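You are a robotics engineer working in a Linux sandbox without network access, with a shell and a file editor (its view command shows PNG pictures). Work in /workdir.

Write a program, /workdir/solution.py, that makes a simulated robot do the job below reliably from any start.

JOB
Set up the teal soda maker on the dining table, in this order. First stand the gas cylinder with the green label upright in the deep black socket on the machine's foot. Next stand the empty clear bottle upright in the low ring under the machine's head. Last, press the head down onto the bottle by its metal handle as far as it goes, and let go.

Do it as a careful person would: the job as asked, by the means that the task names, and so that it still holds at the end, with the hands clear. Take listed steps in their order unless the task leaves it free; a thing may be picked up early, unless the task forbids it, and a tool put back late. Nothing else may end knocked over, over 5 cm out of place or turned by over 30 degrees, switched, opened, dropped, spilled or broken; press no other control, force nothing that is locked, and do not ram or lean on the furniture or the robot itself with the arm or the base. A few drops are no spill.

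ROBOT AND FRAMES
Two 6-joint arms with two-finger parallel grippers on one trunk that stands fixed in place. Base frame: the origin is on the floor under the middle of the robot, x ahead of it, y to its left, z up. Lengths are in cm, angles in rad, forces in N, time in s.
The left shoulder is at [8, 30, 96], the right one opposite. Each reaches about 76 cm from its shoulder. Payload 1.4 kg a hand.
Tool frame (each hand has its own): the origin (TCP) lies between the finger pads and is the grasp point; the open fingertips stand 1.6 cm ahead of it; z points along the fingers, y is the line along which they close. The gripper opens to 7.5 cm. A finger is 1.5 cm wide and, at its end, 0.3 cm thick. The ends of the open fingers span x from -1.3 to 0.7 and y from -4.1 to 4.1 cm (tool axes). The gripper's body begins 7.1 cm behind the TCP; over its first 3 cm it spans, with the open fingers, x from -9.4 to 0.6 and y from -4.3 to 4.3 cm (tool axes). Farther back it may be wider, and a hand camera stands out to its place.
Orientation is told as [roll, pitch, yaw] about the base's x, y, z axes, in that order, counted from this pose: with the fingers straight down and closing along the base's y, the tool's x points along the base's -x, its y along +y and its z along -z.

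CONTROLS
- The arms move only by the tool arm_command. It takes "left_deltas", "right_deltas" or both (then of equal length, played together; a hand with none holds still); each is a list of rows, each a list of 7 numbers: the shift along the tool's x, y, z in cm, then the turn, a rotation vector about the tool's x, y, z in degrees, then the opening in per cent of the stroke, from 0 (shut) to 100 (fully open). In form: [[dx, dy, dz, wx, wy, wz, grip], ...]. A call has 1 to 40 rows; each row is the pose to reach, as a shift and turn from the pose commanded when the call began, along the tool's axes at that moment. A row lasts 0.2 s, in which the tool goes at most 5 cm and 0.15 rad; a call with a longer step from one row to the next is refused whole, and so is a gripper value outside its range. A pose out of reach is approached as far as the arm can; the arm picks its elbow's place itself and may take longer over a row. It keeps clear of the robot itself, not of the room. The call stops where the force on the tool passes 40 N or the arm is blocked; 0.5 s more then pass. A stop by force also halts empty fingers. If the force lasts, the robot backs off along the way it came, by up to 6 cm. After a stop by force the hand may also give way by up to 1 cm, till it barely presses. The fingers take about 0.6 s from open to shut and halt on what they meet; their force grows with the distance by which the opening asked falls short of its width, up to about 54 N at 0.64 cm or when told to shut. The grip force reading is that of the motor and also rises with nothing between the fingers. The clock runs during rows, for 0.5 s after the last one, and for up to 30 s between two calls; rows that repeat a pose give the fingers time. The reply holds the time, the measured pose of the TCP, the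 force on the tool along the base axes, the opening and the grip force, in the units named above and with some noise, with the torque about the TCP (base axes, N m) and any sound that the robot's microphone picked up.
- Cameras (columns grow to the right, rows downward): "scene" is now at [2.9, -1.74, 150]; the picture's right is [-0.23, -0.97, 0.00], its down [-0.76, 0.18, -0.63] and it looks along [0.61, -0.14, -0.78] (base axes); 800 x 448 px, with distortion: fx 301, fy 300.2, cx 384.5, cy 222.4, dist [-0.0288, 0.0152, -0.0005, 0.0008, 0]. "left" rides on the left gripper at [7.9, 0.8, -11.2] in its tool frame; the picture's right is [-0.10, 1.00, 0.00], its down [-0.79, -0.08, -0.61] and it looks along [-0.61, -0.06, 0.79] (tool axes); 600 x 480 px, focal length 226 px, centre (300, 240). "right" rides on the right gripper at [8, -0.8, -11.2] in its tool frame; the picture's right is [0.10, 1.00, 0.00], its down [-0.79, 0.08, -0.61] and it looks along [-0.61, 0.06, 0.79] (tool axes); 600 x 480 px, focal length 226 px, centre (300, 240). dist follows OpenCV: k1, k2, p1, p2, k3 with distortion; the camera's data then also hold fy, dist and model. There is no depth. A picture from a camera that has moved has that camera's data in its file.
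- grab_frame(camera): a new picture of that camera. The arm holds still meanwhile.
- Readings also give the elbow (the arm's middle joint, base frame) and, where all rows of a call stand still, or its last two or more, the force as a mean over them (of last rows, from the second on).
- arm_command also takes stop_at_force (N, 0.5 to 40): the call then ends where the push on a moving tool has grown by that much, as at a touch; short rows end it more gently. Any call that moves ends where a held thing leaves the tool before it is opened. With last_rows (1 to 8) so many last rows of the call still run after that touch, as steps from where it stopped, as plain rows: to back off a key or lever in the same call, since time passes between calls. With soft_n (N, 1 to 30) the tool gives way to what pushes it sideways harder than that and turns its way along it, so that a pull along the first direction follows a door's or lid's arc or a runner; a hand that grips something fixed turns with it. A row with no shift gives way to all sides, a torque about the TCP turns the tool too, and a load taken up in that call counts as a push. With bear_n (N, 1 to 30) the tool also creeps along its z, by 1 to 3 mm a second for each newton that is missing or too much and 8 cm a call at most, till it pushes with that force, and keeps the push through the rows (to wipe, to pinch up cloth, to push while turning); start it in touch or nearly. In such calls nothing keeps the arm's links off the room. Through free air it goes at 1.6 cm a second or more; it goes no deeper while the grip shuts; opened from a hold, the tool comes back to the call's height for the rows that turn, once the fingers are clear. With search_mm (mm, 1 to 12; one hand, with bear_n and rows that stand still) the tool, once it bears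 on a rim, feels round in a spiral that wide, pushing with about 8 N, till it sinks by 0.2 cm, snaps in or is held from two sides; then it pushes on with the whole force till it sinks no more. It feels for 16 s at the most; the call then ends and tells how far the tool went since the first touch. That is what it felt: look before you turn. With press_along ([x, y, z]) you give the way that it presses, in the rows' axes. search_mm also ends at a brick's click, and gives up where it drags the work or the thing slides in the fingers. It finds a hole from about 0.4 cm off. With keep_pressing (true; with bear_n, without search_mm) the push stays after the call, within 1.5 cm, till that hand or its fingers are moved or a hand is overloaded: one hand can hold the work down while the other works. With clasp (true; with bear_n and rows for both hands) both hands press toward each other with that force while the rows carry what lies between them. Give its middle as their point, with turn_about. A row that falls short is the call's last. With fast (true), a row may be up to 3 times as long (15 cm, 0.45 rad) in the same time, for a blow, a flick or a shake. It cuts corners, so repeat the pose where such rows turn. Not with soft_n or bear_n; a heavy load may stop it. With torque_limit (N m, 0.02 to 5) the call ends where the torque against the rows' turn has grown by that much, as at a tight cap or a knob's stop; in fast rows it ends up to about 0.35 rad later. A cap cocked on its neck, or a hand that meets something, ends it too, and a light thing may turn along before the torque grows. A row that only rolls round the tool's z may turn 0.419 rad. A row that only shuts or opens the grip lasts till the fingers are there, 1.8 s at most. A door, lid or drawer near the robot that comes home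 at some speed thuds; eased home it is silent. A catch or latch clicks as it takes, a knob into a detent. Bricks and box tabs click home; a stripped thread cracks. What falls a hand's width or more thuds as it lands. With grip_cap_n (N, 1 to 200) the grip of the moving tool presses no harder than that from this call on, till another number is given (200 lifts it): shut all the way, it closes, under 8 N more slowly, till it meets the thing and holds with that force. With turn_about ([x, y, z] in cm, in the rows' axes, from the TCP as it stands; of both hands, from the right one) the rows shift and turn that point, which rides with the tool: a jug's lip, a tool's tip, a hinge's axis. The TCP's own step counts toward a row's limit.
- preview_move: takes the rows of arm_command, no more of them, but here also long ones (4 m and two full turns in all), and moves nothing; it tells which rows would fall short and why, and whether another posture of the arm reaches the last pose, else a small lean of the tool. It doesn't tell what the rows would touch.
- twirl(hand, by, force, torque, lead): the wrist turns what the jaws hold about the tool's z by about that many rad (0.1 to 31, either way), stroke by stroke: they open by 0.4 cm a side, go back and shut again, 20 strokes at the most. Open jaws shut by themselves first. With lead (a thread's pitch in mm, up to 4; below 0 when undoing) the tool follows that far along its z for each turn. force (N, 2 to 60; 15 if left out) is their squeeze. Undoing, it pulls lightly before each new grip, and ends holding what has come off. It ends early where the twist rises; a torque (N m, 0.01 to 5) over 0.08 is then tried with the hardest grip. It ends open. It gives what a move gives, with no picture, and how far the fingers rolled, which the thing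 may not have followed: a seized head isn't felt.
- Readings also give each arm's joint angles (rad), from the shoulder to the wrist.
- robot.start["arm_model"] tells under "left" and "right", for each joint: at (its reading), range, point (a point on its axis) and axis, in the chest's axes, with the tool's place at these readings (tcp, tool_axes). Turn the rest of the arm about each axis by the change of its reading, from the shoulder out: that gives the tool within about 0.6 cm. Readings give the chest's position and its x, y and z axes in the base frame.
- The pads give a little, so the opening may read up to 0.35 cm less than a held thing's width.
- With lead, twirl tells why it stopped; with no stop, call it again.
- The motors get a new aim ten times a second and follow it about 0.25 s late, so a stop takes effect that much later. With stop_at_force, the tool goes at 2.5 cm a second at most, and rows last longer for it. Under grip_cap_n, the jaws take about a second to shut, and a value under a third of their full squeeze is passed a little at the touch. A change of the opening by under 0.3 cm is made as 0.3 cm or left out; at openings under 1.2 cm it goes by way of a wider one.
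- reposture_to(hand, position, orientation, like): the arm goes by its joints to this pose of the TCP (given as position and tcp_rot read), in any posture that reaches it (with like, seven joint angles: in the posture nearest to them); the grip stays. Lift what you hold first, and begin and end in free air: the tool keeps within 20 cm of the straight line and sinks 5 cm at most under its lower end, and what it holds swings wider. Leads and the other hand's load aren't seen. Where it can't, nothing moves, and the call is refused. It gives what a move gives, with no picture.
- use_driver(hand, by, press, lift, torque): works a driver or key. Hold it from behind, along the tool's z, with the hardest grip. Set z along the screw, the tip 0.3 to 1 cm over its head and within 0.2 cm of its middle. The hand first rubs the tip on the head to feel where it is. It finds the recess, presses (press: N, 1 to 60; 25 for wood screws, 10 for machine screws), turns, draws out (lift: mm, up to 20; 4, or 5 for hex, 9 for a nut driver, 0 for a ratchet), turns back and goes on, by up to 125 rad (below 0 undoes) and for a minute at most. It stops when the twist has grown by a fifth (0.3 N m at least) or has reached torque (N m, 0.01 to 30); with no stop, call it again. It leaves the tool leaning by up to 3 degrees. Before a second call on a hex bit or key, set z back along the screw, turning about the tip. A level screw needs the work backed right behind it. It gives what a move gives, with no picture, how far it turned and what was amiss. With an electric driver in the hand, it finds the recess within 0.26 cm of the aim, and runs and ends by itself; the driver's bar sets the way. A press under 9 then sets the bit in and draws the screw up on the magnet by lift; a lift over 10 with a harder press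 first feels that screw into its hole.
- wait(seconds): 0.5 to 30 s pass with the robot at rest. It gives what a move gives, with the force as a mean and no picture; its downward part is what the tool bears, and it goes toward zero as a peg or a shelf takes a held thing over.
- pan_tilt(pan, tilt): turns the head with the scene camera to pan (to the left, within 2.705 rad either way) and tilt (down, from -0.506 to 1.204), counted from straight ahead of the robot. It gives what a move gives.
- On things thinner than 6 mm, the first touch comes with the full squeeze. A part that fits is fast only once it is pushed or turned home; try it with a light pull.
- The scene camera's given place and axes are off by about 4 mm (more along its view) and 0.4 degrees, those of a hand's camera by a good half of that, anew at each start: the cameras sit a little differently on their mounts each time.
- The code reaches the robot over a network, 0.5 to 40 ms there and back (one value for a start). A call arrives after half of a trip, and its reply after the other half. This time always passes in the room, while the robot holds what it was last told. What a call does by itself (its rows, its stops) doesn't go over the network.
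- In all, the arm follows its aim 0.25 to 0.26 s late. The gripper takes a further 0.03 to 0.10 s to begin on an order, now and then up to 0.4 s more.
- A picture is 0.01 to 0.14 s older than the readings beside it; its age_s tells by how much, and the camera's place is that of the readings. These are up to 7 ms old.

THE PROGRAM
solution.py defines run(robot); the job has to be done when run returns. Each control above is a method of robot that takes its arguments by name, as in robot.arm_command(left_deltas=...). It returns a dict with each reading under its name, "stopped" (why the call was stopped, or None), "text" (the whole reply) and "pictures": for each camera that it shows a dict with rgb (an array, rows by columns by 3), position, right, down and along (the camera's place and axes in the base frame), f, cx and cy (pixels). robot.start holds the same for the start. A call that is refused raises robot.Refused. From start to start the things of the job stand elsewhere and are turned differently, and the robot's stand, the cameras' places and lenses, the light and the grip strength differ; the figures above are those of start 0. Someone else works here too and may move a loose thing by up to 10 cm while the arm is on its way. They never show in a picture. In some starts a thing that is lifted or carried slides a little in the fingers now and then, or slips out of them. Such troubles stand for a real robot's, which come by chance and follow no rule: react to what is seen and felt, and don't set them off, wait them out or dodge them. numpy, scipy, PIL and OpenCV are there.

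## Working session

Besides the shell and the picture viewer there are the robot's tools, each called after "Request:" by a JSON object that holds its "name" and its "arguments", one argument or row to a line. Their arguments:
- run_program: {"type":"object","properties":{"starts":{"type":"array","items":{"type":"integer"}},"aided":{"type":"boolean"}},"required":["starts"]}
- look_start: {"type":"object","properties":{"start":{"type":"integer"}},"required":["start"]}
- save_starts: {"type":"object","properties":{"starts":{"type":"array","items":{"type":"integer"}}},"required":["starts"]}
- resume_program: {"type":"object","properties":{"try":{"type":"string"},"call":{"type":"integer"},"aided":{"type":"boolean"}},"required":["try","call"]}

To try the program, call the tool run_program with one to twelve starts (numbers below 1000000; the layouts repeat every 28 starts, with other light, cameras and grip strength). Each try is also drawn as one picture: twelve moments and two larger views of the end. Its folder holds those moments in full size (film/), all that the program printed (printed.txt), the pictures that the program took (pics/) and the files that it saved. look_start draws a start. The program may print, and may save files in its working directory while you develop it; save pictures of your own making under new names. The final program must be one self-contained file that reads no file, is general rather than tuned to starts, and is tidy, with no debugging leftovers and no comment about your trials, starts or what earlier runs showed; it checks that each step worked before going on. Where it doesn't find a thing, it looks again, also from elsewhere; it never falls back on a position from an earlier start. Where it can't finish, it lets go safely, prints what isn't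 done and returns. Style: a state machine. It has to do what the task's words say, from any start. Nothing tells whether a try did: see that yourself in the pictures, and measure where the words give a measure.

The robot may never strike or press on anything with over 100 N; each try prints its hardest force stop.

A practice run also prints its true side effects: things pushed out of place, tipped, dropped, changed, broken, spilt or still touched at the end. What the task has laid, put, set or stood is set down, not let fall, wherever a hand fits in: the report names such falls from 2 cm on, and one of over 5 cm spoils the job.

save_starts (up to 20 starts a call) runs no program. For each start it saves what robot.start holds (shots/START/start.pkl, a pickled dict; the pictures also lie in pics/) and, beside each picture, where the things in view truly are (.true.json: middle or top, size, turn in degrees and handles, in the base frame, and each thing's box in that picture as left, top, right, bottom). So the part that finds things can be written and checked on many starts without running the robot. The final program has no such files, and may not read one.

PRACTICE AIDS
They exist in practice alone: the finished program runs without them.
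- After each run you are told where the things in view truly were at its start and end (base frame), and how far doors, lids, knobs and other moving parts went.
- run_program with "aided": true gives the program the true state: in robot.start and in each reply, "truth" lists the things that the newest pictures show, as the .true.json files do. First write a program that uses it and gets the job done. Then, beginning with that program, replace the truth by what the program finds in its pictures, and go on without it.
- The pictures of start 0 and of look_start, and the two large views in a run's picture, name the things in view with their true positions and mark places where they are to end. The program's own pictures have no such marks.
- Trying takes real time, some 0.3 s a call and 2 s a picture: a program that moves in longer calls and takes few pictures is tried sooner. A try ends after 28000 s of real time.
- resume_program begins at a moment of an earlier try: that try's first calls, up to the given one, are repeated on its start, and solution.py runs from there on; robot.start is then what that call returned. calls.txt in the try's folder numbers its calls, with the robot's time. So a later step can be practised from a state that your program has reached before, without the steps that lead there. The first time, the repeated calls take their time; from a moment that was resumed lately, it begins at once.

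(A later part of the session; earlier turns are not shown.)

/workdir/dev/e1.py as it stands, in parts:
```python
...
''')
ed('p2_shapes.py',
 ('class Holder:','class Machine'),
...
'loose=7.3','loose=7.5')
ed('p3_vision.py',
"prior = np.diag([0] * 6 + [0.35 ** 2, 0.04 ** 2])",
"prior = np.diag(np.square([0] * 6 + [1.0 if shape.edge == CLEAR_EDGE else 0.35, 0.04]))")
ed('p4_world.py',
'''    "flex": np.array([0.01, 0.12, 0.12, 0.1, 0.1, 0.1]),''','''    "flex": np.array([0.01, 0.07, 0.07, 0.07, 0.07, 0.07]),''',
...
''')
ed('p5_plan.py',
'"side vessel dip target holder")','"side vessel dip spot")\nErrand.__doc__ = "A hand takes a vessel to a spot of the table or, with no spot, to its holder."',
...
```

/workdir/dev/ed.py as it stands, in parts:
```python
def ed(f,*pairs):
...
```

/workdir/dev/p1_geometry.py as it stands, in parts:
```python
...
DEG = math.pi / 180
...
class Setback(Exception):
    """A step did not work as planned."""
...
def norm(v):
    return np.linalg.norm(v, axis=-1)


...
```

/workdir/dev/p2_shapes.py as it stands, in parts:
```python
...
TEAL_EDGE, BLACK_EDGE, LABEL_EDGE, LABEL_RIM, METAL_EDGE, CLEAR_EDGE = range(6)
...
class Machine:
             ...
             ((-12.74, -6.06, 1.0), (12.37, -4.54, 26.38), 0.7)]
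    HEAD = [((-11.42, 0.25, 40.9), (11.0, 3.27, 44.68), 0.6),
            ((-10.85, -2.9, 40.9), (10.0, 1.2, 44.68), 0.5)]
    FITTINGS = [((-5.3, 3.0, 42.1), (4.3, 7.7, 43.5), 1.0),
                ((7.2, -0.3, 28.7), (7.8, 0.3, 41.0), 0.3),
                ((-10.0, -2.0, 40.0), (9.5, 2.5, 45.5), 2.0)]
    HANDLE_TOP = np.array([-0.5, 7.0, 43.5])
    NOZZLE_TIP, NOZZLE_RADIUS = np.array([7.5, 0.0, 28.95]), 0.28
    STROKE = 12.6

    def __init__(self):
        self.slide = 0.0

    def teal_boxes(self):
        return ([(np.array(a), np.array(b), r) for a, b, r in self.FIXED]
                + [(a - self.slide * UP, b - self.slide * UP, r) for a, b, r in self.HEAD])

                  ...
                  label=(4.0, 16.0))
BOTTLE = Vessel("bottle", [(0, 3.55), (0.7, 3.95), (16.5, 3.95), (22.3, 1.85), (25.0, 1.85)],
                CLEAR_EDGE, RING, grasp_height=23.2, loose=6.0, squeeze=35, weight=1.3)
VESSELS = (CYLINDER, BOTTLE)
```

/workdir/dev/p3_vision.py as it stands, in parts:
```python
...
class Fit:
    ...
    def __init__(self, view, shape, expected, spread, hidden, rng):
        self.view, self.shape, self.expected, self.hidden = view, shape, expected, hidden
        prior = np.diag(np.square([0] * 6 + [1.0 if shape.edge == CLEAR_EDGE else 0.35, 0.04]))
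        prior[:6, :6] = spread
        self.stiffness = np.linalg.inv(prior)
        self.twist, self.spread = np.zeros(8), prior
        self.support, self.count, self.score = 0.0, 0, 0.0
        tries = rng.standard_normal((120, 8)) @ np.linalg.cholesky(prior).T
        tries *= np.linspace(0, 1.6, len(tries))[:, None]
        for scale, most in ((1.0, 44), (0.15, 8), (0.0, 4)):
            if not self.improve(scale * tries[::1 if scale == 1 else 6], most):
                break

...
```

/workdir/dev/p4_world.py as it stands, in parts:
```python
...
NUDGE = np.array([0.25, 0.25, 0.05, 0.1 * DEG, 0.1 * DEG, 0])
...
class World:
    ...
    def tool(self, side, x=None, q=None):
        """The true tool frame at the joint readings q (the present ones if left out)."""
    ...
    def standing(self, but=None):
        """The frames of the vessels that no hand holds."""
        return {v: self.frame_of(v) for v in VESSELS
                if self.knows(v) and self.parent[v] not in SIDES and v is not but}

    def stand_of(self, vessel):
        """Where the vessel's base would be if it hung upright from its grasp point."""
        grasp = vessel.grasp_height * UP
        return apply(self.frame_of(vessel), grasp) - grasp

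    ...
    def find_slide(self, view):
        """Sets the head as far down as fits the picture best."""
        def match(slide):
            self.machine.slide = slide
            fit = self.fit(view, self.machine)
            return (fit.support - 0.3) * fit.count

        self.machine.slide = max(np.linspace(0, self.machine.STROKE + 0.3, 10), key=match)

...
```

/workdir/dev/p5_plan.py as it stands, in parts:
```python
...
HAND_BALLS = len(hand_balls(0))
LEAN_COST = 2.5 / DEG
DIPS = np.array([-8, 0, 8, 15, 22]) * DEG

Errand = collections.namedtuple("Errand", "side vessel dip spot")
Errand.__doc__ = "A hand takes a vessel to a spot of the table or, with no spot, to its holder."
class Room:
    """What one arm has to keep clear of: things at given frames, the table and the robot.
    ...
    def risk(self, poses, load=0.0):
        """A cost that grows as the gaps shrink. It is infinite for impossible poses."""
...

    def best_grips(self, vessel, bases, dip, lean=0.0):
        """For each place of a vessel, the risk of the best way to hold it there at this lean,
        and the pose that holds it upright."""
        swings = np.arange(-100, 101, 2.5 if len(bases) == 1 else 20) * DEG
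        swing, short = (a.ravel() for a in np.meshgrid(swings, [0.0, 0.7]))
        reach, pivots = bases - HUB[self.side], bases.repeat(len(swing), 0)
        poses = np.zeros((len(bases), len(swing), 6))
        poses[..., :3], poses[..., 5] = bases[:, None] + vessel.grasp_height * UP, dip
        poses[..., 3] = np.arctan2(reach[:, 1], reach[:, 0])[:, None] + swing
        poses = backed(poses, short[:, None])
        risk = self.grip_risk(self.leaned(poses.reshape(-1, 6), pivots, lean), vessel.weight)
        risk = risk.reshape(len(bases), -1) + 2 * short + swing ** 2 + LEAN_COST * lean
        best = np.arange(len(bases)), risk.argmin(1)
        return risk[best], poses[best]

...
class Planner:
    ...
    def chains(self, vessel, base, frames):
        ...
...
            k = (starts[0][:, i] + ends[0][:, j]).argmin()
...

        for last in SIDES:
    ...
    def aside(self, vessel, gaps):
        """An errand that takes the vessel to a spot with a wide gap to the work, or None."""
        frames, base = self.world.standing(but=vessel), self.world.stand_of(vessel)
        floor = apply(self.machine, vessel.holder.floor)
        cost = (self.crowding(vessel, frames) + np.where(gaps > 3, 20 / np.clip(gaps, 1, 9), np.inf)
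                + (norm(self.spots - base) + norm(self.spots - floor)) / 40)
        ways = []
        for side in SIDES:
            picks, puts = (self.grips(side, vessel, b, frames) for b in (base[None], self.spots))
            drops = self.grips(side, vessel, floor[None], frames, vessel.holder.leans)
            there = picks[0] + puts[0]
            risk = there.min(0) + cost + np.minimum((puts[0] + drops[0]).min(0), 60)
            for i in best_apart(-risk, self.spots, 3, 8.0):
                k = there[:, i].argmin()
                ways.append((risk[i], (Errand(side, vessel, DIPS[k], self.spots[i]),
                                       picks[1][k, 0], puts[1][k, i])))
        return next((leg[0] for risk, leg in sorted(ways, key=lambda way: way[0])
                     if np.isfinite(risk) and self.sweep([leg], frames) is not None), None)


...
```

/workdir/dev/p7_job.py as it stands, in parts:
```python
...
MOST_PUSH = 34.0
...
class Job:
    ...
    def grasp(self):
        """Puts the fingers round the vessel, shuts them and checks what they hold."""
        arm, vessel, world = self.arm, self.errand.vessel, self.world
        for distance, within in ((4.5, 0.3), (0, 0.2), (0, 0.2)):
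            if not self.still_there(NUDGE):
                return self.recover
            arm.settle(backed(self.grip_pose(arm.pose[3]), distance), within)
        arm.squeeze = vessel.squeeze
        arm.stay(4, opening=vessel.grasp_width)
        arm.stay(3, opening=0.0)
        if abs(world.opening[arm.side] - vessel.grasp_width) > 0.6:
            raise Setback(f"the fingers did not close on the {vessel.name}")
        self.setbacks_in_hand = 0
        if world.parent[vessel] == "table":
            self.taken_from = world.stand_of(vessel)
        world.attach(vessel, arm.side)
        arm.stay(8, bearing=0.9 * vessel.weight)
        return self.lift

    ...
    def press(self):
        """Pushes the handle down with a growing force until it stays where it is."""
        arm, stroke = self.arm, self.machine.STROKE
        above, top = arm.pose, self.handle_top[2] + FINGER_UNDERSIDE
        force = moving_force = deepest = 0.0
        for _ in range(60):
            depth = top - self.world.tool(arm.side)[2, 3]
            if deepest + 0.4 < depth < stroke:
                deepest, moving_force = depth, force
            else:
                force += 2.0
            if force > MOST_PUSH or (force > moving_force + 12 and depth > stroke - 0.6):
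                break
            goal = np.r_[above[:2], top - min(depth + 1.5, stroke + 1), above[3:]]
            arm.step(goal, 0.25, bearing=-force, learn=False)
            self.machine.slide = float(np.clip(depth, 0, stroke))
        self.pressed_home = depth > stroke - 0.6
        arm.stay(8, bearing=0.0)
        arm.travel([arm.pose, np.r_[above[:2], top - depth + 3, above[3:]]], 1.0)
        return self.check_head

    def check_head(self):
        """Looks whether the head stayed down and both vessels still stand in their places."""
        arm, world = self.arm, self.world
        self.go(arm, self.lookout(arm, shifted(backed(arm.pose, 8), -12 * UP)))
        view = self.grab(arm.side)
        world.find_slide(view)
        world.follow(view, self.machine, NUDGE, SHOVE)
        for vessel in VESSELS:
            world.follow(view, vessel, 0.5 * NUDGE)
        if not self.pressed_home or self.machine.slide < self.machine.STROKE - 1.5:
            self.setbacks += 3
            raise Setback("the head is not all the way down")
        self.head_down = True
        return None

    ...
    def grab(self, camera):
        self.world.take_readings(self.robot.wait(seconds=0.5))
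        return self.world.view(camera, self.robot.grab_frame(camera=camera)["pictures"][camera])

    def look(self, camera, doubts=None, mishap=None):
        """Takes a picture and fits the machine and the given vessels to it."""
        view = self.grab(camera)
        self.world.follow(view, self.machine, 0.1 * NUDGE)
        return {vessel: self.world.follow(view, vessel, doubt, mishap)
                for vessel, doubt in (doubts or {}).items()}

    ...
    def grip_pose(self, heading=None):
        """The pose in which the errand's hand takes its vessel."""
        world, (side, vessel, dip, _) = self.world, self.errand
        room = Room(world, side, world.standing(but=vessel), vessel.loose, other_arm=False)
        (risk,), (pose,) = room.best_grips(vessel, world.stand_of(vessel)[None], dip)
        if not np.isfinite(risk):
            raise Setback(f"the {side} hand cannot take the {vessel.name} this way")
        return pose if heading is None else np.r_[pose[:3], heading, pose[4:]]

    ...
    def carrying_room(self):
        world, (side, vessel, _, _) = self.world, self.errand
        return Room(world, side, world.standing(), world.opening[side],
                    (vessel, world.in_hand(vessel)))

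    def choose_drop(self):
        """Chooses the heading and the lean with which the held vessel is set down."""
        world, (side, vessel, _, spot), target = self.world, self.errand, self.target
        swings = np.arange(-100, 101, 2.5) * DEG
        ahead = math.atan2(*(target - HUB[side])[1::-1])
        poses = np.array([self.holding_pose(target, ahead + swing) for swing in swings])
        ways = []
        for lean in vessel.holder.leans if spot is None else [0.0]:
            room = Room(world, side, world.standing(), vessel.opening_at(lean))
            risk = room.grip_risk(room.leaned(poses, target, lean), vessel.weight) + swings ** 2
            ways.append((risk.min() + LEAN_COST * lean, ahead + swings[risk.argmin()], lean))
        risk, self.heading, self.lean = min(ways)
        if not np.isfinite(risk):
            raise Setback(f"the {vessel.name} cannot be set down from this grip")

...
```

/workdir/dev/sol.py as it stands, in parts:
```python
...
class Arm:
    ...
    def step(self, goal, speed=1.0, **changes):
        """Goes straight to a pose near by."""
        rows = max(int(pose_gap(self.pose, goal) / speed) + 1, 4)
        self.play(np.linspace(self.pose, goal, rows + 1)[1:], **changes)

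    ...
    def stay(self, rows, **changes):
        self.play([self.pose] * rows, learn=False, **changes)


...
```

```bash
cd /workdir/dev; cat > e2.py <<'EOF'
from ed import ed
ed('p2_shapes.py',"[(0, 3.55), (0.7, 3.95), (16.5, 3.95), (22.3, 1.85), (25.0, 1.85)]","[(0, 3.5), (0.7, 3.88), (16.8, 3.88), (22.3, 1.81), (25.0, 1.81)]","STROKE = 12.6","STROKE = 13.0")
ed('p3_vision.py',"        prior = np.diag(np.square([0] * 6 + [1.0 if shape.edge == CLEAR_EDGE else 0.35, 0.04]))\n",
"""        fringe = np.clip(norm(expected[:3, 3]) / 25, 0.6, 1.8) if shape.edge == CLEAR_EDGE else 0.35
        prior = np.diag(np.square([0] * 6 + [fringe, 0.04]))
""")
ed('p4_world.py',"self.machine.STROKE + 0.3, 10)","self.machine.STROKE, 9)")
ed('p5_plan.py','"side vessel dip spot")','"side vessel dip short spot")',
"LEAN_COST = ","SHORT_COSTS = {0.0: 0.0, 0.7: 2.0, 1.15: 10.0, 2.5: 100.0}\nLEAN_COST = ",
('    def best_grips(','        reach, pivots'),
'''    def best_grips(self, vessel, bases, dip, lean=0.0, least_short=0.0):
        """For each place of a vessel, the risk of the best way to hold it there at this lean,
        and the pose that holds it upright. The hand may stay short of the vessel's middle."""
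        swings = np.arange(-100, 101, 2.5 if len(bases) == 1 else 20) * DEG
        shorts = [s for s in SHORT_COSTS if s >= least_short and (len(bases) == 1 or s == 0)]
        swing, short = (a.ravel() for a in np.meshgrid(swings, shorts))
''',
"        risk = risk.reshape(len(bases), -1) + 2 * short + swing ** 2 + LEAN_COST * lean\n",
"        risk = (risk.reshape(len(bases), -1) + [SHORT_COSTS[s] for s in short] + swing ** 2\n                + LEAN_COST * lean)\n",
"            return Errand(side, vessel, DIPS[k], spot), starts[1][k, i], ends[1][k, j]\n",
"""            short = 0.7 * (spot is None and norm(ends[1][k, j, :2] - floor[:2]) > 0.1)
            return Errand(side, vessel, DIPS[k], short, spot), starts[1][k, i], ends[1][k, j]
""","DIPS[k], self.spots[i]),","DIPS[k], 0.0, self.spots[i]),")
ed('p7_job.py',
('        world, (side, vessel, dip, _) =','        return pose if heading'),
'''        world, (side, vessel, dip, short, _) = self.world, self.errand
        room = Room(world, side, world.standing(but=vessel), vessel.loose, other_arm=False)
        (risk,), (pose,) = room.best_grips(vessel, world.stand_of(vessel)[None], dip, 0.0, short)
        if not np.isfinite(risk):
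            raise Setback(f"the {side} hand cannot take the {vessel.name} this way")
''',
"(side, vessel, _, _) =","(side, vessel, *_) =","(side, vessel, _, spot), target","(side, vessel, *_, spot), target",
"        arm.squeeze = vessel.squeeze\n",
"""        if norm((world.tool(arm.side)[:3, 3] - world.stand_of(vessel))[:2]) > 1.45:
            raise Setback(f"the {arm.side} hand does not reach round the {vessel.name}")
        arm.squeeze = vessel.squeeze
""",
('        for _ in range(60):','        arm.stay(8, bearing=0.0)\n        arm.travel'),
'''        stopped = False
        for _ in range(60):
            depth = top - self.world.tool(arm.side)[2, 3]
            self.machine.slide = float(np.clip(depth, 0, stroke))
            self.pressed_home = depth > stroke - 0.7
            if deepest + 0.4 < depth and deepest < stroke:
                deepest, moving_force = depth, force
            else:
                force += 2.0
            if stopped or force > MOST_PUSH or (self.pressed_home and force > moving_force + 8):
                break
            goal = np.r_[above[:2], top - min(depth + 1.5, stroke + 1), above[3:]]
            try:
                arm.step(goal, 0.25, bearing=-force, learn=False)
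            except Setback:
                stopped = True
''',
('        view = self.grab(arm.side)\n        world.find_slide','        if not self.pressed_home'),
'''        self.look(arm.side, dict.fromkeys(VESSELS, 0.5 * NUDGE))
        world.find_slide(self.grab("scene"))
''',
"self.machine.STROKE - 1.5:","self.machine.STROKE - 2:")
EOF
python3 e2.py; sh build.sh dev; python3 t3.py 13
```

```text
13 213 4.2 [0.74, 0.45] [-25.   -7.9]
    no way was found to bring the gas cylinder to its place
```

Request:
{"name": "run_program", "arguments": {
  "starts": [13,9,10,11,12,14,16,17,18,19],
  "aided": true
}}

```text
start 13: the program ran to its end; ended at 499 s after 88 calls; force stops 0; side effects: soda head was not taken as far as it goes; picture: runs/013_start13/film.png
truly, at the start (base frame, cm): gas cylinder middle [81.9, -18.0, 88.5], turned -90.0 degrees; gas cylinder bay top [54.8, -4.0, 78.2], turned 180.0 degrees; soda bottle middle [37.8, -11.9, 88.5], turned -105.0 degrees; soda bottle seat top [70.5, -4.0, 78.2], turned 180.0 degrees; soda maker head middle [62.7, -3.2, 118.7], slid to 0.09 (shut 0.0, open 13.1); soda maker middle [63.0, -4.0, 99.7], turned 180.0 degrees
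truly, at the end (base frame, cm): gas cylinder middle [81.9, -18.0, 88.5], turned -90.0 degrees; gas cylinder bay top [54.8, -4.0, 78.2], turned 180.0 degrees; soda bottle middle [37.8, -11.9, 88.5], turned -105.0 degrees; soda bottle seat top [70.5, -4.0, 78.2], turned 180.0 degrees; soda maker head middle [62.7, -3.2, 118.7], slid to 0.09 (shut 0.0, open 13.1); soda maker middle [63.0, -4.0, 99.7], turned 180.0 degrees
truly, parts that move: soda maker head slides from 0 (shut) to 131 (open) mm: 0.9 at the start, 0.9 to 0.9 on the way, 0.9 at the end
choose: no way was found to bring the gas cylinder to its place
choose: no way was found to bring the gas cylinder to its place
choose: no way was found to bring the gas cylinder to its place
choose: no way was found to bring the gas cylinder to its place
choose: no way was found to bring the gas cylinder to its place
choose: no way was found to bring the gas cylinder to its place
choose: no way was found to bring the gas cylinder to its place
choose: no way was found to bring the gas cylinder to its place
choose: no way was found to bring the gas cylinder to its place
choose: no way was found to bring the gas cylinder to its place
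choose: no way was found to bring the gas cylinder to its place
choose: no way was found to bring the gas cylinder to its place
choose: no way was found to bring the gas cylinder to its place
choose: no way was found to bring the gas cylinder to its place
choose: no way was found to bring the gas cylinder to its place
Not done: the gas cylinder is not in its place.
Not done: the bottle is not in its place.
Not done: the head is not down.
calls 88 cpu 570 grasps 0 slide 0.0

start 9: the program ran to its end; ended at 360 s after 289 calls; force stops 0; side effects: none; picture: runs/013_start9/film.png
truly, at the start (base frame, cm): gas cylinder middle [71.9, -13.0, 88.5], turned -90.0 degrees; gas cylinder bay top [44.8, 1.0, 78.2], turned 180.0 degrees; soda bottle middle [27.3, -10.5, 88.5], turned -165.0 degrees; soda bottle seat top [60.5, 1.0, 78.2], turned 180.0 degrees; soda maker head middle [52.7, 1.8, 118.7], slid to 0.09 (shut 0.0, open 13.1); soda maker middle [53.0, 1.0, 99.7], turned 180.0 degrees; dining chair middle [62.0, -15.0, 42.4], turned 180.0 degrees
truly, at the end (base frame, cm): gas cylinder middle [44.9, 0.9, 90.7], turned -131.0 degrees; gas cylinder bay top [44.8, 1.0, 78.2], turned -180.0 degrees; soda bottle middle [60.3, 1.1, 90.7], turned -179.0 degrees; soda bottle seat top [60.5, 1.0, 78.2], turned -180.0 degrees; soda maker head middle [52.7, 1.8, 105.7], slid to 13.1 (shut 0.0, open 13.1); soda maker middle [53.0, 1.0, 99.7], turned -180.0 degrees; fizz key middle [60.5, 1.4, 107.9], slid to -0.0 (shut 0.0, open 0.3)
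truly, parts that move: soda maker head slides from 0 (shut) to 131 (open) mm: 0.9 at the start, 0.9 to 131 on the way, 131 at the end; fizz key slides from 0 (shut) to 3 (open) mm: -0 at the start, -0 to -0 on the way, -0 at the end
Done.
calls 289 cpu 35 grasps 3 slide 13.0

start 10: the program ran to its end; ended at 511 s after 407 calls; force stops 0; side effects: none; picture: runs/013_start10/film.png
truly, at the start (base frame, cm): gas cylinder middle [76.9, -13.0, 88.5], turned -90.0 degrees; gas cylinder bay top [49.8, 1.0, 78.2], turned 180.0 degrees; soda bottle middle [32.6, -7.5, 88.5], turned -63.0 degrees; soda bottle seat top [65.5, 1.0, 78.2], turned 180.0 degrees; soda maker head middle [57.7, 1.8, 118.7], slid to 0.09 (shut 0.0, open 13.1); soda maker middle [58.0, 1.0, 99.7], turned 180.0 degrees
truly, at the end (base frame, cm): gas cylinder middle [49.9, 1.1, 90.7], turned -128.0 degrees; gas cylinder bay top [49.8, 1.0, 78.2], turned -180.0 degrees; soda bottle middle [65.0, 1.4, 90.7], turned -95.0 degrees; soda bottle seat top [65.5, 1.0, 78.2], turned -180.0 degrees; soda maker head middle [57.7, 1.8, 105.7], slid to 13.1 (shut 0.0, open 13.1); soda maker middle [58.0, 1.0, 99.7], turned -180.0 degrees; fizz key middle [65.5, 1.4, 107.9], slid to -0.0 (shut 0.0, open 0.3)
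truly, parts that move: soda maker head slides from 0 (shut) to 131 (open) mm: 0.9 at the start, 0.9 to 131 on the way, 131 at the end; fizz key slides from 0 (shut) to 3 (open) mm: -0 at the start, -0 to -0 on the way, -0 at the end
lift: the bottle left the left hand
lift: the gas cylinder left the right hand
carry: the bottle left the left hand
Done.
calls 407 cpu 52 grasps 7 slide 13.0

start 11: the program ran to its end; ended at 365 s after 290 calls; force stops 0; side effects: none; picture: runs/013_start11/film.png
truly, at the start (base frame, cm): gas cylinder middle [71.9, -18.0, 88.5], turned -90.0 degrees; gas cylinder bay top [44.8, -4.0, 78.2], turned 180.0 degrees; soda bottle middle [28.3, -9.8, 88.5], turned -101.0 degrees; soda bottle seat top [60.5, -4.0, 78.2], turned 180.0 degrees; soda maker head middle [52.7, -3.2, 118.7], slid to 0.09 (shut 0.0, open 13.1); soda maker middle [53.0, -4.0, 99.7], turned 180.0 degrees; ballpoint pen middle [74.2, -7.2, 76.5], turned -42.0 degrees; dining chair middle [62.0, -20.0, 42.4], turned 180.0 degrees
truly, at the end (base frame, cm): gas cylinder middle [44.8, -4.1, 90.7], turned -135.0 degrees; gas cylinder bay top [44.8, -4.0, 78.2], turned -180.0 degrees; soda bottle middle [60.5, -3.3, 90.7], turned -116.0 degrees; soda bottle seat top [60.5, -4.0, 78.2], turned -180.0 degrees; soda maker head middle [52.7, -3.2, 105.7], slid to 13.1 (shut 0.0, open 13.1); soda maker middle [53.0, -4.0, 99.7], turned -180.0 degrees; fizz key middle [60.5, -3.6, 107.9], slid to -0.0 (shut 0.0, open 0.3)
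truly, parts that move: soda maker head slides from 0 (shut) to 131 (open) mm: 0.9 at the start, 0.9 to 131 on the way, 131 at the end; fizz key slides from 0 (shut) to 3 (open) mm: -0 at the start, -0 to -0 on the way, -0 at the end
Done.
calls 290 cpu 33 grasps 3 slide 13.0

start 12: the program ran to its end; ended at 427 s after 342 calls; force stops 0; side effects: none; picture: runs/013_start12/film.png
truly, at the start (base frame, cm): gas cylinder middle [76.9, -8.0, 88.5], turned -90.0 degrees; gas cylinder bay top [49.8, 6.0, 78.2], turned 180.0 degrees; soda bottle middle [30.7, -6.1, 88.5], turned 139.0 degrees; soda maker head middle [57.7, 6.8, 118.7], slid to 0.09 (shut 0.0, open 13.1); soda maker middle [58.0, 6.0, 99.7], turned 180.0 degrees
truly, at the end (base frame, cm): gas cylinder middle [49.8, 5.9, 90.7], turned -55.0 degrees; gas cylinder bay top [49.8, 6.0, 78.2], turned 180.0 degrees; soda bottle middle [65.0, 6.2, 90.7], turned 126.0 degrees; soda bottle seat top [65.5, 6.0, 78.2], turned 180.0 degrees; soda maker head middle [57.7, 6.8, 105.7], slid to 13.1 (shut 0.0, open 13.1); soda maker middle [58.0, 6.0, 99.7], turned 180.0 degrees; fizz key middle [65.5, 6.4, 107.9], slid to -0.0 (shut 0.0, open 0.3)
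truly, parts that move: soda maker head slides from 0 (shut) to 131 (open) mm: 0.9 at the start, 0.9 to 131 on the way, 131 at the end; fizz key slides from 0 (shut) to 3 (open) mm: -0 at the start, -0 to -0 on the way, -0 at the end
Done.
calls 342 cpu 39 grasps 4 slide 13.0

start 14: the program ran to its end; ended at 364 s after 288 calls; force stops 0; side effects: none; picture: runs/013_start14/film.png
truly, at the start (base frame, cm): gas cylinder middle [76.9, -13.0, 88.5], turned -90.0 degrees; gas cylinder bay top [49.8, 1.0, 78.2], turned 180.0 degrees; soda bottle middle [36.0, -10.4, 88.5], turned -154.0 degrees; soda maker head middle [57.7, 1.8, 118.7], slid to 0.09 (shut 0.0, open 13.1); soda maker middle [58.0, 1.0, 99.7], turned 180.0 degrees
truly, at the end (base frame, cm): gas cylinder middle [50.3, 1.0, 90.7], turned -127.0 degrees; gas cylinder bay top [49.8, 1.0, 78.2], turned -180.0 degrees; soda bottle middle [65.7, 1.6, 90.7], turned -179.0 degrees; soda bottle seat top [65.5, 1.0, 78.2], turned -180.0 degrees; soda maker head middle [57.7, 1.8, 105.7], slid to 13.1 (shut 0.0, open 13.1); soda maker middle [58.0, 1.0, 99.7], turned -180.0 degrees; fizz key middle [65.5, 1.4, 107.9], slid to -0.0 (shut 0.0, open 0.3)
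truly, parts that move: soda maker head slides from 0 (shut) to 131 (open) mm: 0.9 at the start, 0.9 to 131 on the way, 131 at the end; fizz key slides from 0 (shut) to 3 (open) mm: -0 at the start, -0 to -0 on the way, -0 at the end
Done.
calls 288 cpu 37 grasps 3 slide 13.0

start 16: the program ran to its end; ended at 397 s after 320 calls; force stops 0; side effects: none; picture: runs/013_start16/film.png
truly, at the start (base frame, cm): gas cylinder middle [71.9, -18.0, 88.5], turned -90.0 degrees; gas cylinder bay top [44.8, -4.0, 78.2], turned 180.0 degrees; soda bottle middle [24.8, -20.0, 88.5], turned -13.0 degrees; soda bottle seat top [60.5, -4.0, 78.2], turned 180.0 degrees; soda maker head middle [52.7, -3.2, 118.7], slid to 0.09 (shut 0.0, open 13.1); soda maker middle [53.0, -4.0, 99.7], turned 180.0 degrees; ballpoint pen middle [74.2, -7.2, 76.5], turned -42.0 degrees; dining chair middle [62.0, -20.0, 42.4], turned 180.0 degrees
truly, at the end (base frame, cm): gas cylinder middle [45.1, -4.1, 90.7], turned -136.0 degrees; gas cylinder bay top [44.8, -4.0, 78.2], turned -180.0 degrees; soda bottle middle [60.4, -3.7, 90.7], turned -4.0 degrees; soda bottle seat top [60.5, -4.0, 78.2], turned -180.0 degrees; soda maker head middle [52.7, -3.2, 105.7], slid to 13.1 (shut 0.0, open 13.1); soda maker middle [53.0, -4.0, 99.7], turned -180.0 degrees; fizz key middle [60.5, -3.6, 107.9], slid to -0.0 (shut 0.0, open 0.3)
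truly, parts that move: soda maker head slides from 0 (shut) to 131 (open) mm: 0.9 at the start, 0.9 to 131 on the way, 131 at the end; fizz key slides from 0 (shut) to 3 (open) mm: -0 at the start, -0 to -0 on the way, -0 at the end
Done.
calls 320 cpu 39 grasps 4 slide 13.0

start 17: the program ran to its end; ended at 546 s after 464 calls; force stops 0; side effects: soda head was not taken as far as it goes; picture: runs/013_start17/film.png
truly, at the start (base frame, cm): gas cylinder middle [76.9, -13.0, 88.5], turned -90.0 degrees; gas cylinder bay top [49.8, 1.0, 78.2], turned 180.0 degrees; soda bottle middle [30.0, -8.9, 88.5], turned -116.0 degrees; soda bottle seat top [65.5, 1.0, 78.2], turned 180.0 degrees; soda maker head middle [57.7, 1.8, 118.7], slid to 0.09 (shut 0.0, open 13.1); soda maker middle [58.0, 1.0, 99.7], turned 180.0 degrees
truly, at the end (base frame, cm): gas cylinder middle [37.9, -4.3, 88.5], turned -78.0 degrees; gas cylinder bay top [49.8, 1.0, 78.2], turned 180.0 degrees; soda bottle middle [51.0, 21.0, 88.5], turned -65.0 degrees; soda maker head middle [57.7, 1.8, 118.7], slid to 0.09 (shut 0.0, open 13.1); soda maker middle [58.0, 1.0, 99.7], turned 180.0 degrees
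truly, parts that move: soda maker head slides from 0 (shut) to 131 (open) mm: 0.9 at the start, 0.9 to 0.9 on the way, 0.9 at the end; fizz key slides from 0 (shut) to 3 (open) mm: -0 at the start, -0 to -0 on the way, -0 at the end
carry: the gas cylinder left the right hand
lift: the gas cylinder left the right hand
carry: the gas cylinder left the right hand
carry: something is no longer where it was
carry: something is no longer where it was
carry: something is no longer where it was
carry: something is no longer where it was
carry: something is no longer where it was
carry: something is no longer where it was
carry: something is no longer where it was
carry: something is no longer where it was
carry: something is no longer where it was
carry: something is no longer where it was
carry: something is no longer where it was
carry: something is no longer where it was
Not done: the gas cylinder is not in its place.
Not done: the bottle is not in its place.
Not done: the head is not down.
calls 464 cpu 95 grasps 16 slide 0.0

start 18: the program ran to its end; ended at 393 s after 316 calls; force stops 0; side effects: none; picture: runs/013_start18/film.png
truly, at the start (base frame, cm): gas cylinder middle [76.9, -8.0, 88.5], turned -90.0 degrees; gas cylinder bay top [49.8, 6.0, 78.2], turned 180.0 degrees; soda bottle middle [30.5, -13.1, 88.5], turned -150.0 degrees; soda maker head middle [57.7, 6.8, 118.7], slid to 0.09 (shut 0.0, open 13.1); soda maker middle [58.0, 6.0, 99.7], turned 180.0 degrees
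truly, at the end (base frame, cm): gas cylinder middle [49.9, 5.9, 90.7], turned -51.0 degrees; gas cylinder bay top [49.8, 6.0, 78.2], turned 180.0 degrees; soda bottle middle [65.4, 5.9, 90.7], turned -162.0 degrees; soda bottle seat top [65.5, 6.0, 78.2], turned 180.0 degrees; soda maker head middle [57.7, 6.8, 105.7], slid to 13.1 (shut 0.0, open 13.1); soda maker middle [58.0, 6.0, 99.7], turned 180.0 degrees
truly, parts that move: soda maker head slides from 0 (shut) to 131 (open) mm: 0.9 at the start, 0.9 to 131 on the way, 131 at the end; fizz key slides from 0 (shut) to 3 (open) mm: -0 at the start, -0 to -0 on the way, -0 at the end
Done.
calls 316 cpu 42 grasps 4 slide 13.0

start 19: the program ran to its end; ended at 455 s after 359 calls; force stops 0; side effects: none; picture: runs/013_start19/film.png
truly, at the start (base frame, cm): gas cylinder middle [76.9, -18.0, 88.5], turned -90.0 degrees; gas cylinder bay top [49.8, -4.0, 78.2], turned 180.0 degrees; soda bottle middle [34.4, -14.5, 88.5], turned 89.0 degrees; soda bottle seat top [65.5, -4.0, 78.2], turned 180.0 degrees; soda maker head middle [57.7, -3.2, 118.7], slid to 0.09 (shut 0.0, open 13.1); soda maker middle [58.0, -4.0, 99.7], turned 180.0 degrees
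truly, at the end (base frame, cm): gas cylinder middle [49.9, -4.4, 90.7], turned -131.0 degrees; gas cylinder bay top [49.8, -4.0, 78.2], turned 180.0 degrees; soda bottle middle [65.8, -3.6, 90.7], turned 80.0 degrees; soda bottle seat top [65.5, -4.0, 78.2], turned 180.0 degrees; soda maker head middle [57.7, -3.2, 105.7], slid to 13.1 (shut 0.0, open 13.1); soda maker middle [58.0, -4.0, 99.7], turned 180.0 degrees; fizz key middle [65.5, -3.6, 107.9], slid to -0.0 (shut 0.0, open 0.3)
truly, parts that move: soda maker head slides from 0 (shut) to 131 (open) mm: 0.9 at the start, 0.9 to 131 on the way, 131 at the end; fizz key slides from 0 (shut) to 3 (open) mm: -0 at the start, -0 to -0 on the way, -0 at the end
carry: the gas cylinder left the right hand
check_head: the head is not all the way down
Done.
calls 359 cpu 41 grasps 4 slide 13.0
```

```bash
cd /workdir/dev && wc -l p*.py hook.py && cat p5*.py
```

```text
  204 p1_geometry.py
  245 p2_shapes.py
  222 p3_vision.py
  302 p4_world.py
  328 p5_plan.py
  131 p6_arm.py
  454 p7_job.py
   70 hook.py
 1956 total
# ------------------------------------------------------------------ planning

CARRY_HEIGHT = 2.0
CLUTTER_HEIGHT = 10.0
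WORK_AREA = ((-60.0, -26.0), (32.0, 45.0), 0.0)
PLATFORM = ((-10.0, -43.0, 0.0), (11.5, 43.0, 89.5), 0.0)
MAST = ((-10.0, -8.0, 0.0), (7.0, 8.0, 160.0), 0.0)
HAND_BALLS = len(hand_balls(0))
SHORT_COSTS = {0.0: 0.0, 0.7: 2.0, 1.15: 10.0, 2.5: 100.0}
LEAN_COST = 2.5 / DEG
DIPS = np.array([-8, 0, 8, 15, 22]) * DEG

Errand = collections.namedtuple("Errand", "side vessel dip short spot")
Errand.__doc__ = "A hand takes a vessel to a spot of the table or, with no spot, to its holder."


class Room:
    """What one arm has to keep clear of: things at given frames, the table and the robot.

    `held` is a vessel with its frame in the hand.
    """

    def __init__(self, world, side, frames, opening=FULL_OPENING, held=None, other_arm=True,
                 handle=True):
        self.side, self.opening, self.held, self.table = side, opening, held, world.table
        self.to_machine = inverse(world.frame_of(world.machine))
        self.boxes = world.machine.boxes()[not handle:]
        self.vessels = [(vessel, inverse(T)) for vessel, T in frames.items()]
        self.other = world.balls(other_side(side)) if other_arm else None
        self.zero, self.base = world.x[world.part[side, "zero"]], world.x[world.part[side, "base"]]
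        self.comfort = 2.5 + 2 * world.doubt_of(side)

    def freedom(self, position, axes, load):
        """What is left to the joints' limits and to a straight elbow, scaled like the gaps."""
        q, spare = joints_for(self.side, position - self.base[:3], axes)
        both = np.stack([q, q - load * sag(jacobian(self.side, q, position, axes))]) - self.zero
        angle = np.minimum(both - JOINT_LOW, JOINT_HIGH - both).min((0, -1))
        bend = both[..., 2].min(0) - STRAIGHT_ELBOW
        reach = np.where(spare > 0, bend / (30 * DEG), spare - 0.3)
        return np.stack([angle / (4 * DEG), reach * np.abs(reach)], -1)

    def leaned(self, poses, pivots, leans):
        """The poses, turned about points so that what they hold leans out of the machine."""
        turns = Rotation.from_rotvec(np.multiply.outer(-leans, self.to_machine[0, :3]))
        return np.concatenate([pivots + turns.apply(poses[..., :3] - pivots),
                               pose_angles(turns.as_matrix() @ pose_axes(poses))], -1)

    def carried(self, poses):
        """Sets poses that hold the vessel upright as it travels: low over the table, and
        near its holder as it has to come in there."""
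        if not self.held:
            return poses
        vessel, in_hand = self.held
        base = poses[:, :3] + pose_axes(poses) @ in_hand[:3, 3]
        local = apply(self.to_machine, base) - vessel.holder.floor
        near = ramp(norm(local[:, :2]), 16.5, 12.5)
        height = near * vessel.holder.entry + (1 - near) * (CARRY_HEIGHT - vessel.holder.floor[2])
        return shifted(self.leaned(poses, base, near * vessel.holder.leans[-1]),
                       (height - local[:, 2])[:, None] * UP)

    def clearances(self, poses, load=0.0):
        """Gaps of several kinds for each pose, scaled so that 0 is a touch and 1 is ample."""
        position, axes = poses[:, :3], pose_axes(poses)
        q = joints_for(self.side, position, axes)[0]
        centres, radii = arm_balls(self.side, q, position, axes, self.opening)
        local = apply(self.to_machine, centres)
        machine = np.min([box_distance(local, *box) for box in self.boxes], 0) - radii
        clutter = np.maximum(centres[..., 2] - self.table - CLUTTER_HEIGHT,
                             -plan_distance(local, *WORK_AREA))
        hand = centres[:, :HAND_BALLS + 2]
        gaps = [machine[:, :14] * 1.5, machine[:, 14:],
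                np.minimum(centres[..., 2] - self.table, clutter) - radii,
                np.minimum(box_distance(centres, *PLATFORM), box_distance(centres, *MAST)) - radii,
                norm((hand - HUB[self.side])[..., :2]) - 7 - radii[:HAND_BALLS + 2]]
        gaps += [vessel.distance(apply(back, centres)) - radii for vessel, back in self.vessels]
        if self.other:
            apart = norm(centres[:, ::2, None] - self.other[0][::2]) - self.other[1][::2]
            gaps.append((apart.min(2) - radii[::2]) / 2.5)
        if self.held:
            gaps += self.held_gaps(position, axes)
        return np.c_[np.stack([gap.min(1) for gap in gaps], 1) / self.comfort,
                     self.freedom(position, axes, load)]

    def held_gaps(self, position, axes):
        """The gaps of the held vessel, as a stack of discs. Gaps in height count threefold."""
        vessel, in_hand = self.held
        discs = position[:, None] + (apply(in_hand, vessel.heights[:, None] * UP)
                                     @ np.swapaxes(axes, -1, -2))
        local = apply(self.to_machine, discs)
        gaps = [corner_distance(plan_distance(local, low, high, radius) - vessel.radii,
                                3 * np.maximum(low[2] - local[..., 2], local[..., 2] - high[2]))
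                for low, high, radius in self.boxes]
        return [np.min(gaps, 0)] + [other.distance(apply(back, discs)) - vessel.radii
                                    for other, back in self.vessels]

    def risk(self, poses, load=0.0):
        """A cost that grows as the gaps shrink. It is infinite for impossible poses."""
        risk = np.full(len(poses), np.inf)
        reached = self.freedom(poses[:, :3], pose_axes(poses), load).min(1) > 0
        if reached.any():
            gaps = self.clearances(poses[reached], load)
            risk[reached] = np.where(gaps.min(1) > 0,
                                     (1 / np.clip(gaps, 1e-6, 2) - 0.5).sum(1), np.inf)
        return risk

    def best_grips(self, vessel, bases, dip, lean=0.0, least_short=0.0):
        """For each place of a vessel, the risk of the best way to hold it there at this lean,
        and the pose that holds it upright. The hand may stay short of the vessel's middle."""
        swings = np.arange(-100, 101, 2.5 if len(bases) == 1 else 20) * DEG
        shorts = [s for s in SHORT_COSTS if s >= least_short and (len(bases) == 1 or s == 0)]
        swing, short = (a.ravel() for a in np.meshgrid(swings, shorts))
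        reach, pivots = bases - HUB[self.side], bases.repeat(len(swing), 0)
        poses = np.zeros((len(bases), len(swing), 6))
        poses[..., :3], poses[..., 5] = bases[:, None] + vessel.grasp_height * UP, dip
        poses[..., 3] = np.arctan2(reach[:, 1], reach[:, 0])[:, None] + swing
        poses = backed(poses, short[:, None])
        risk = self.grip_risk(self.leaned(poses.reshape(-1, 6), pivots, lean), vessel.weight)
        risk = (risk.reshape(len(bases), -1) + [SHORT_COSTS[s] for s in short] + swing ** 2
                + LEAN_COST * lean)
        best = np.arange(len(bases)), risk.argmin(1)
        return risk[best], poses[best]

    def grip_risk(self, poses, load):
        """The risk of poses, together with that of drawing the hand back from them."""
        risk = self.risk(poses, load)
        for distance in (3.5, 7.0):
            able = np.isfinite(risk)
            if able.any():
                risk[able] += 0.5 * self.risk(backed(poses[able], distance))
        return risk

    def route(self, start, goal, rng, load=0.0):
        """Corner poses of a way that keeps clear, or None. Near its ends it may be as tight
        as they are."""
        ends = np.array([start, goal])
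        at_ends = self.clearances(self.carried(ends), load)
        roam = [18, 18, 0, 0.9, 0, 0] if self.held else [20, 20, 20, 0.9, 0, 0.5]
        low, high = ends.min(0) - np.multiply(roam, [1, 1, 0, 1, 1, 0.3]), ends.max(0) + roam
        for share in (1.0, 0.6, 0.3):
            def free(a, b):
                poses = line(a, b, 1.2)
                growth = share * np.maximum(pose_gap(poses, ends[:, None]) - 3, 0) / 18
                needed = (at_ends[:, None] - 0.04 / share + growth[..., None]).min(0)
                gaps = self.clearances(self.carried(poses), load)
                return (gaps >= np.minimum(needed, share)).all()

            corners = connect(start, goal, free, lambda: rng.uniform(low, high))
            if corners:
                return shorten(corners, free, rng)
        return None


def connect(start, goal, free, draw):
    """Grows two random trees until they see each other."""
    if free(start, goal):
        return [start, goal]
    trees = [[start]], [[goal]]

    def nearest(tree, pose):
        return tree[pose_gap(np.array([branch[-1] for branch in tree]), pose).argmin()]

    for turn in range(1500):
        target = draw()
        branch = nearest(trees[turn % 2], target)
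        tip = line(branch[-1], target, (3, 7, 14)[turn % 3])[0]
        if free(branch[-1], tip):
            trees[turn % 2].append(branch + [tip])
            facing = nearest(trees[1 - turn % 2], tip)
            if free(tip, facing[-1]):
                return (branch + [tip] + facing[::-1])[::-1 if turn % 2 else 1]
    return None


def shorten(corners, free, rng):
    for attempt in range(120):
        if len(corners) < 3:
            break
        i, j = np.sort(rng.choice(len(corners) - 1, 2, replace=False))
        cut = [] if attempt % 2 else [corners[k] + rng.random() * (corners[k + 1] - corners[k])
                                      for k in (i, j)]
        if free(*(cut or (corners[i], corners[j + 1]))):
            corners = corners[:i + 1] + cut + corners[j + 1:]
    return corners


def along(corners, step):
    """Evenly spaced poses along corner poses, without the first."""
    corners = np.array(corners)
    marks = np.r_[0, np.cumsum(pose_gap(corners[1:], corners[:-1]) + 1e-6)]
    wanted = np.linspace(0, marks[-1], int(marks[-1] / step) + 2)[1:]
    return np.stack([np.interp(wanted, marks, column) for column in corners.T], 1)


def other_side(side):
    return SIDES[side == SIDES[0]]


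class Planner:
    """Chooses which hand takes which vessel where."""

    def __init__(self, world, spots):
        self.world, self.spots = world, spots
        self.machine = world.frame_of(world.machine)

    def grips(self, side, vessel, bases, frames, leans=(0.0,)):
        """Risks and poses of holding the vessel at these places, for each dip of the hand."""
        def best(dip):
            return min((Room(self.world, side, frames, vessel.opening_at(lean), other_arm=False)
                        .best_grips(vessel, bases, dip, lean) for lean in leans),
                       key=lambda grips: grips[0].min())

        risks, poses = zip(*map(best, DIPS))
        return np.array(risks) + 6 * (DIPS[:, None] - 12 * DEG) ** 2, np.array(poses)

    def chains(self, vessel, base, frames):
        """Ways to bring a vessel to its holder, best first: lists of (errand, pick, place)."""
        floor = apply(self.machine, vessel.holder.floor)
        picks = {s: self.grips(s, vessel, base[None], frames) for s in SIDES}
        drops = {s: self.grips(s, vessel, floor[None], frames, vessel.holder.leans) for s in SIDES}
        relays = {s: self.grips(s, vessel, self.spots, frames) for s in SIDES}
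        detour = (self.crowding(vessel, frames) + 4
                  + (norm(self.spots - base) + 2 * norm(self.spots - floor)) / 30)
        ways = []

        def leg(side, starts, i, ends, j, spot=None):
            k = (starts[0][:, i] + ends[0][:, j]).argmin()
            short = 0.7 * (spot is None and norm(ends[1][k, j, :2] - floor[:2]) > 0.1)
            return Errand(side, vessel, DIPS[k], short, spot), starts[1][k, i], ends[1][k, j]

        for last in SIDES:
            ways.append(((picks[last][0] + drops[last][0]).min(),
                         [leg(last, picks[last], 0, drops[last], 0)]))
            for first in SIDES:
                risk = ((picks[first][0] + relays[first][0]).min(0) + detour
                        + (relays[last][0] + drops[last][0]).min(0))
                ways += [(risk[i],
                          [leg(first, picks[first], 0, relays[first], i, self.spots[i]),
                           leg(last, relays[last], i, drops[last], 0)])
                         for i in best_apart(-risk, self.spots, 3, 8.0)]
        return [legs for risk, legs in sorted(ways, key=lambda way: way[0]) if np.isfinite(risk)]

    def crowding(self, vessel, frames):
        """A cost of setting the vessel down at each spot, from what stands near it."""
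        things = {self.world.machine: self.machine, **frames}
        gap = np.min([thing.distance(apply(inverse(T), self.spots + 2 * UP))
                      for thing, T in things.items()], 0) - vessel.radius
        return np.where(gap > 3, 8 / np.clip(gap, 1, 8), np.inf)

    def sweep(self, legs, frames):
        """Balls that fill the room which these legs need, or None if one has no way."""
        balls = []
        for errand, pick, place in legs:
            side, vessel = errand.side, errand.vessel
            in_hand = inverse(from_pose(pick)) @ frame(pick[:3] - vessel.grasp_height * UP)
            room = Room(self.world, side, frames, vessel.grasp_width, (vessel, in_hand), False)
            corners = room.route(pick, place, self.world.rng, vessel.weight)
            if corners is None:
                return None
            poses = room.carried(along([backed(pick, 8), *corners, backed(place, 8)], 3.0))
            position, axes = poses[:, :3], pose_axes(poses)
            centres, radii = arm_balls(side, joints_for(side, position, axes)[0], position, axes,
                                       FULL_OPENING)
            balls.append(np.c_[centres.reshape(-1, 3), np.tile(radii, len(poses))])
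            balls.append(np.c_[position - 10 * UP, np.full(len(poses), vessel.radius)])
        return np.concatenate(balls)

    def workable(self, vessel, frames):
        """The first errand of the best way that can be gone, and the room which that way needs."""
        base = self.world.stand_of(vessel)
        for legs in self.chains(vessel, base, frames)[:5]:
            balls = self.sweep(legs, frames)
            if balls is not None:
                return legs[0][0], balls
        raise Setback(f"no way was found to bring the {vessel.name} to its place")

    def next_errand(self, vessel):
        """The next errand towards the vessel's holder. It may be to move the other one aside."""
        frames = self.world.standing(but=vessel)
        loose = [other for other in frames if not self.world.seated(other)]
        if not loose:
            return self.workable(vessel, frames)[0]
        errand, balls = self.workable(vessel, {})
        other, base = loose[0], self.world.stand_of(loose[0])
        gaps = np.array([(other.distance(balls[:, :3] - spot) - balls[:, 3]).min()
                         for spot in (base, *self.spots)])
        if gaps[0] > 5:
            return errand
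        return self.aside(other, gaps[1:]) or self.workable(vessel, frames)[0]

    def aside(self, vessel, gaps):
        """An errand that takes the vessel to a spot with a wide gap to the work, or None."""
        frames, base = self.world.standing(but=vessel), self.world.stand_of(vessel)
        floor = apply(self.machine, vessel.holder.floor)
        cost = (self.crowding(vessel, frames) + np.where(gaps > 3, 20 / np.clip(gaps, 1, 9), np.inf)
                + (norm(self.spots - base) + norm(self.spots - floor)) / 40)
        ways = []
        for side in SIDES:
            picks, puts = (self.grips(side, vessel, b, frames) for b in (base[None], self.spots))
            drops = self.grips(side, vessel, floor[None], frames, vessel.holder.leans)
            there = picks[0] + puts[0]
            risk = there.min(0) + cost + np.minimum((puts[0] + drops[0]).min(0), 60)
            for i in best_apart(-risk, self.spots, 3, 8.0):
                k = there[:, i].argmin()
                ways.append((risk[i], (Errand(side, vessel, DIPS[k], 0.0, self.spots[i]),
                                       picks[1][k, 0], puts[1][k, i])))
        return next((leg[0] for risk, leg in sorted(ways, key=lambda way: way[0])
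                     if np.isfinite(risk) and self.sweep([leg], frames) is not None), None)


def bare_spots(world, view):
    """Places near the machine, less those where the picture shows something else than table."""
    machine, camera = world.frame_of(world.machine), world.camera(view)
    local = np.array(list(itertools.product(np.arange(-29, 20, 3.0), np.arange(-19, 33, 3.0), [0])))
    spots = apply(machine, local[world.machine.distance(local + UP) > 5])
    patch = np.concatenate([r * compass(np.arange(0, 6.28, 0.8 / r)) for r in (1, 2.2, 3.4, 4.6)])
    points = (spots[:, None] + patch).reshape(-1, 3)
    pixels = view.pixels(apply(inverse(camera), points))
    seen = sample(view.usable, pixels) > 0.99
    for shift in 2 * compass(np.arange(4) * math.pi / 2):
        seen &= ~world.hidden(view, points + shift)
        for vessel, T in world.standing().items():
            back = inverse(T)
            seen &= ~vessel.crossed(apply(back, camera[:3, 3]), apply(back, points + shift))
    colour = coolness(sample(view.rgb, pixels))
    odd = seen & (colour > 0.3 * np.median(colour[seen] if seen.any() else 0))
    return spots[odd.reshape(len(spots), -1).mean(1) < 0.08]
```

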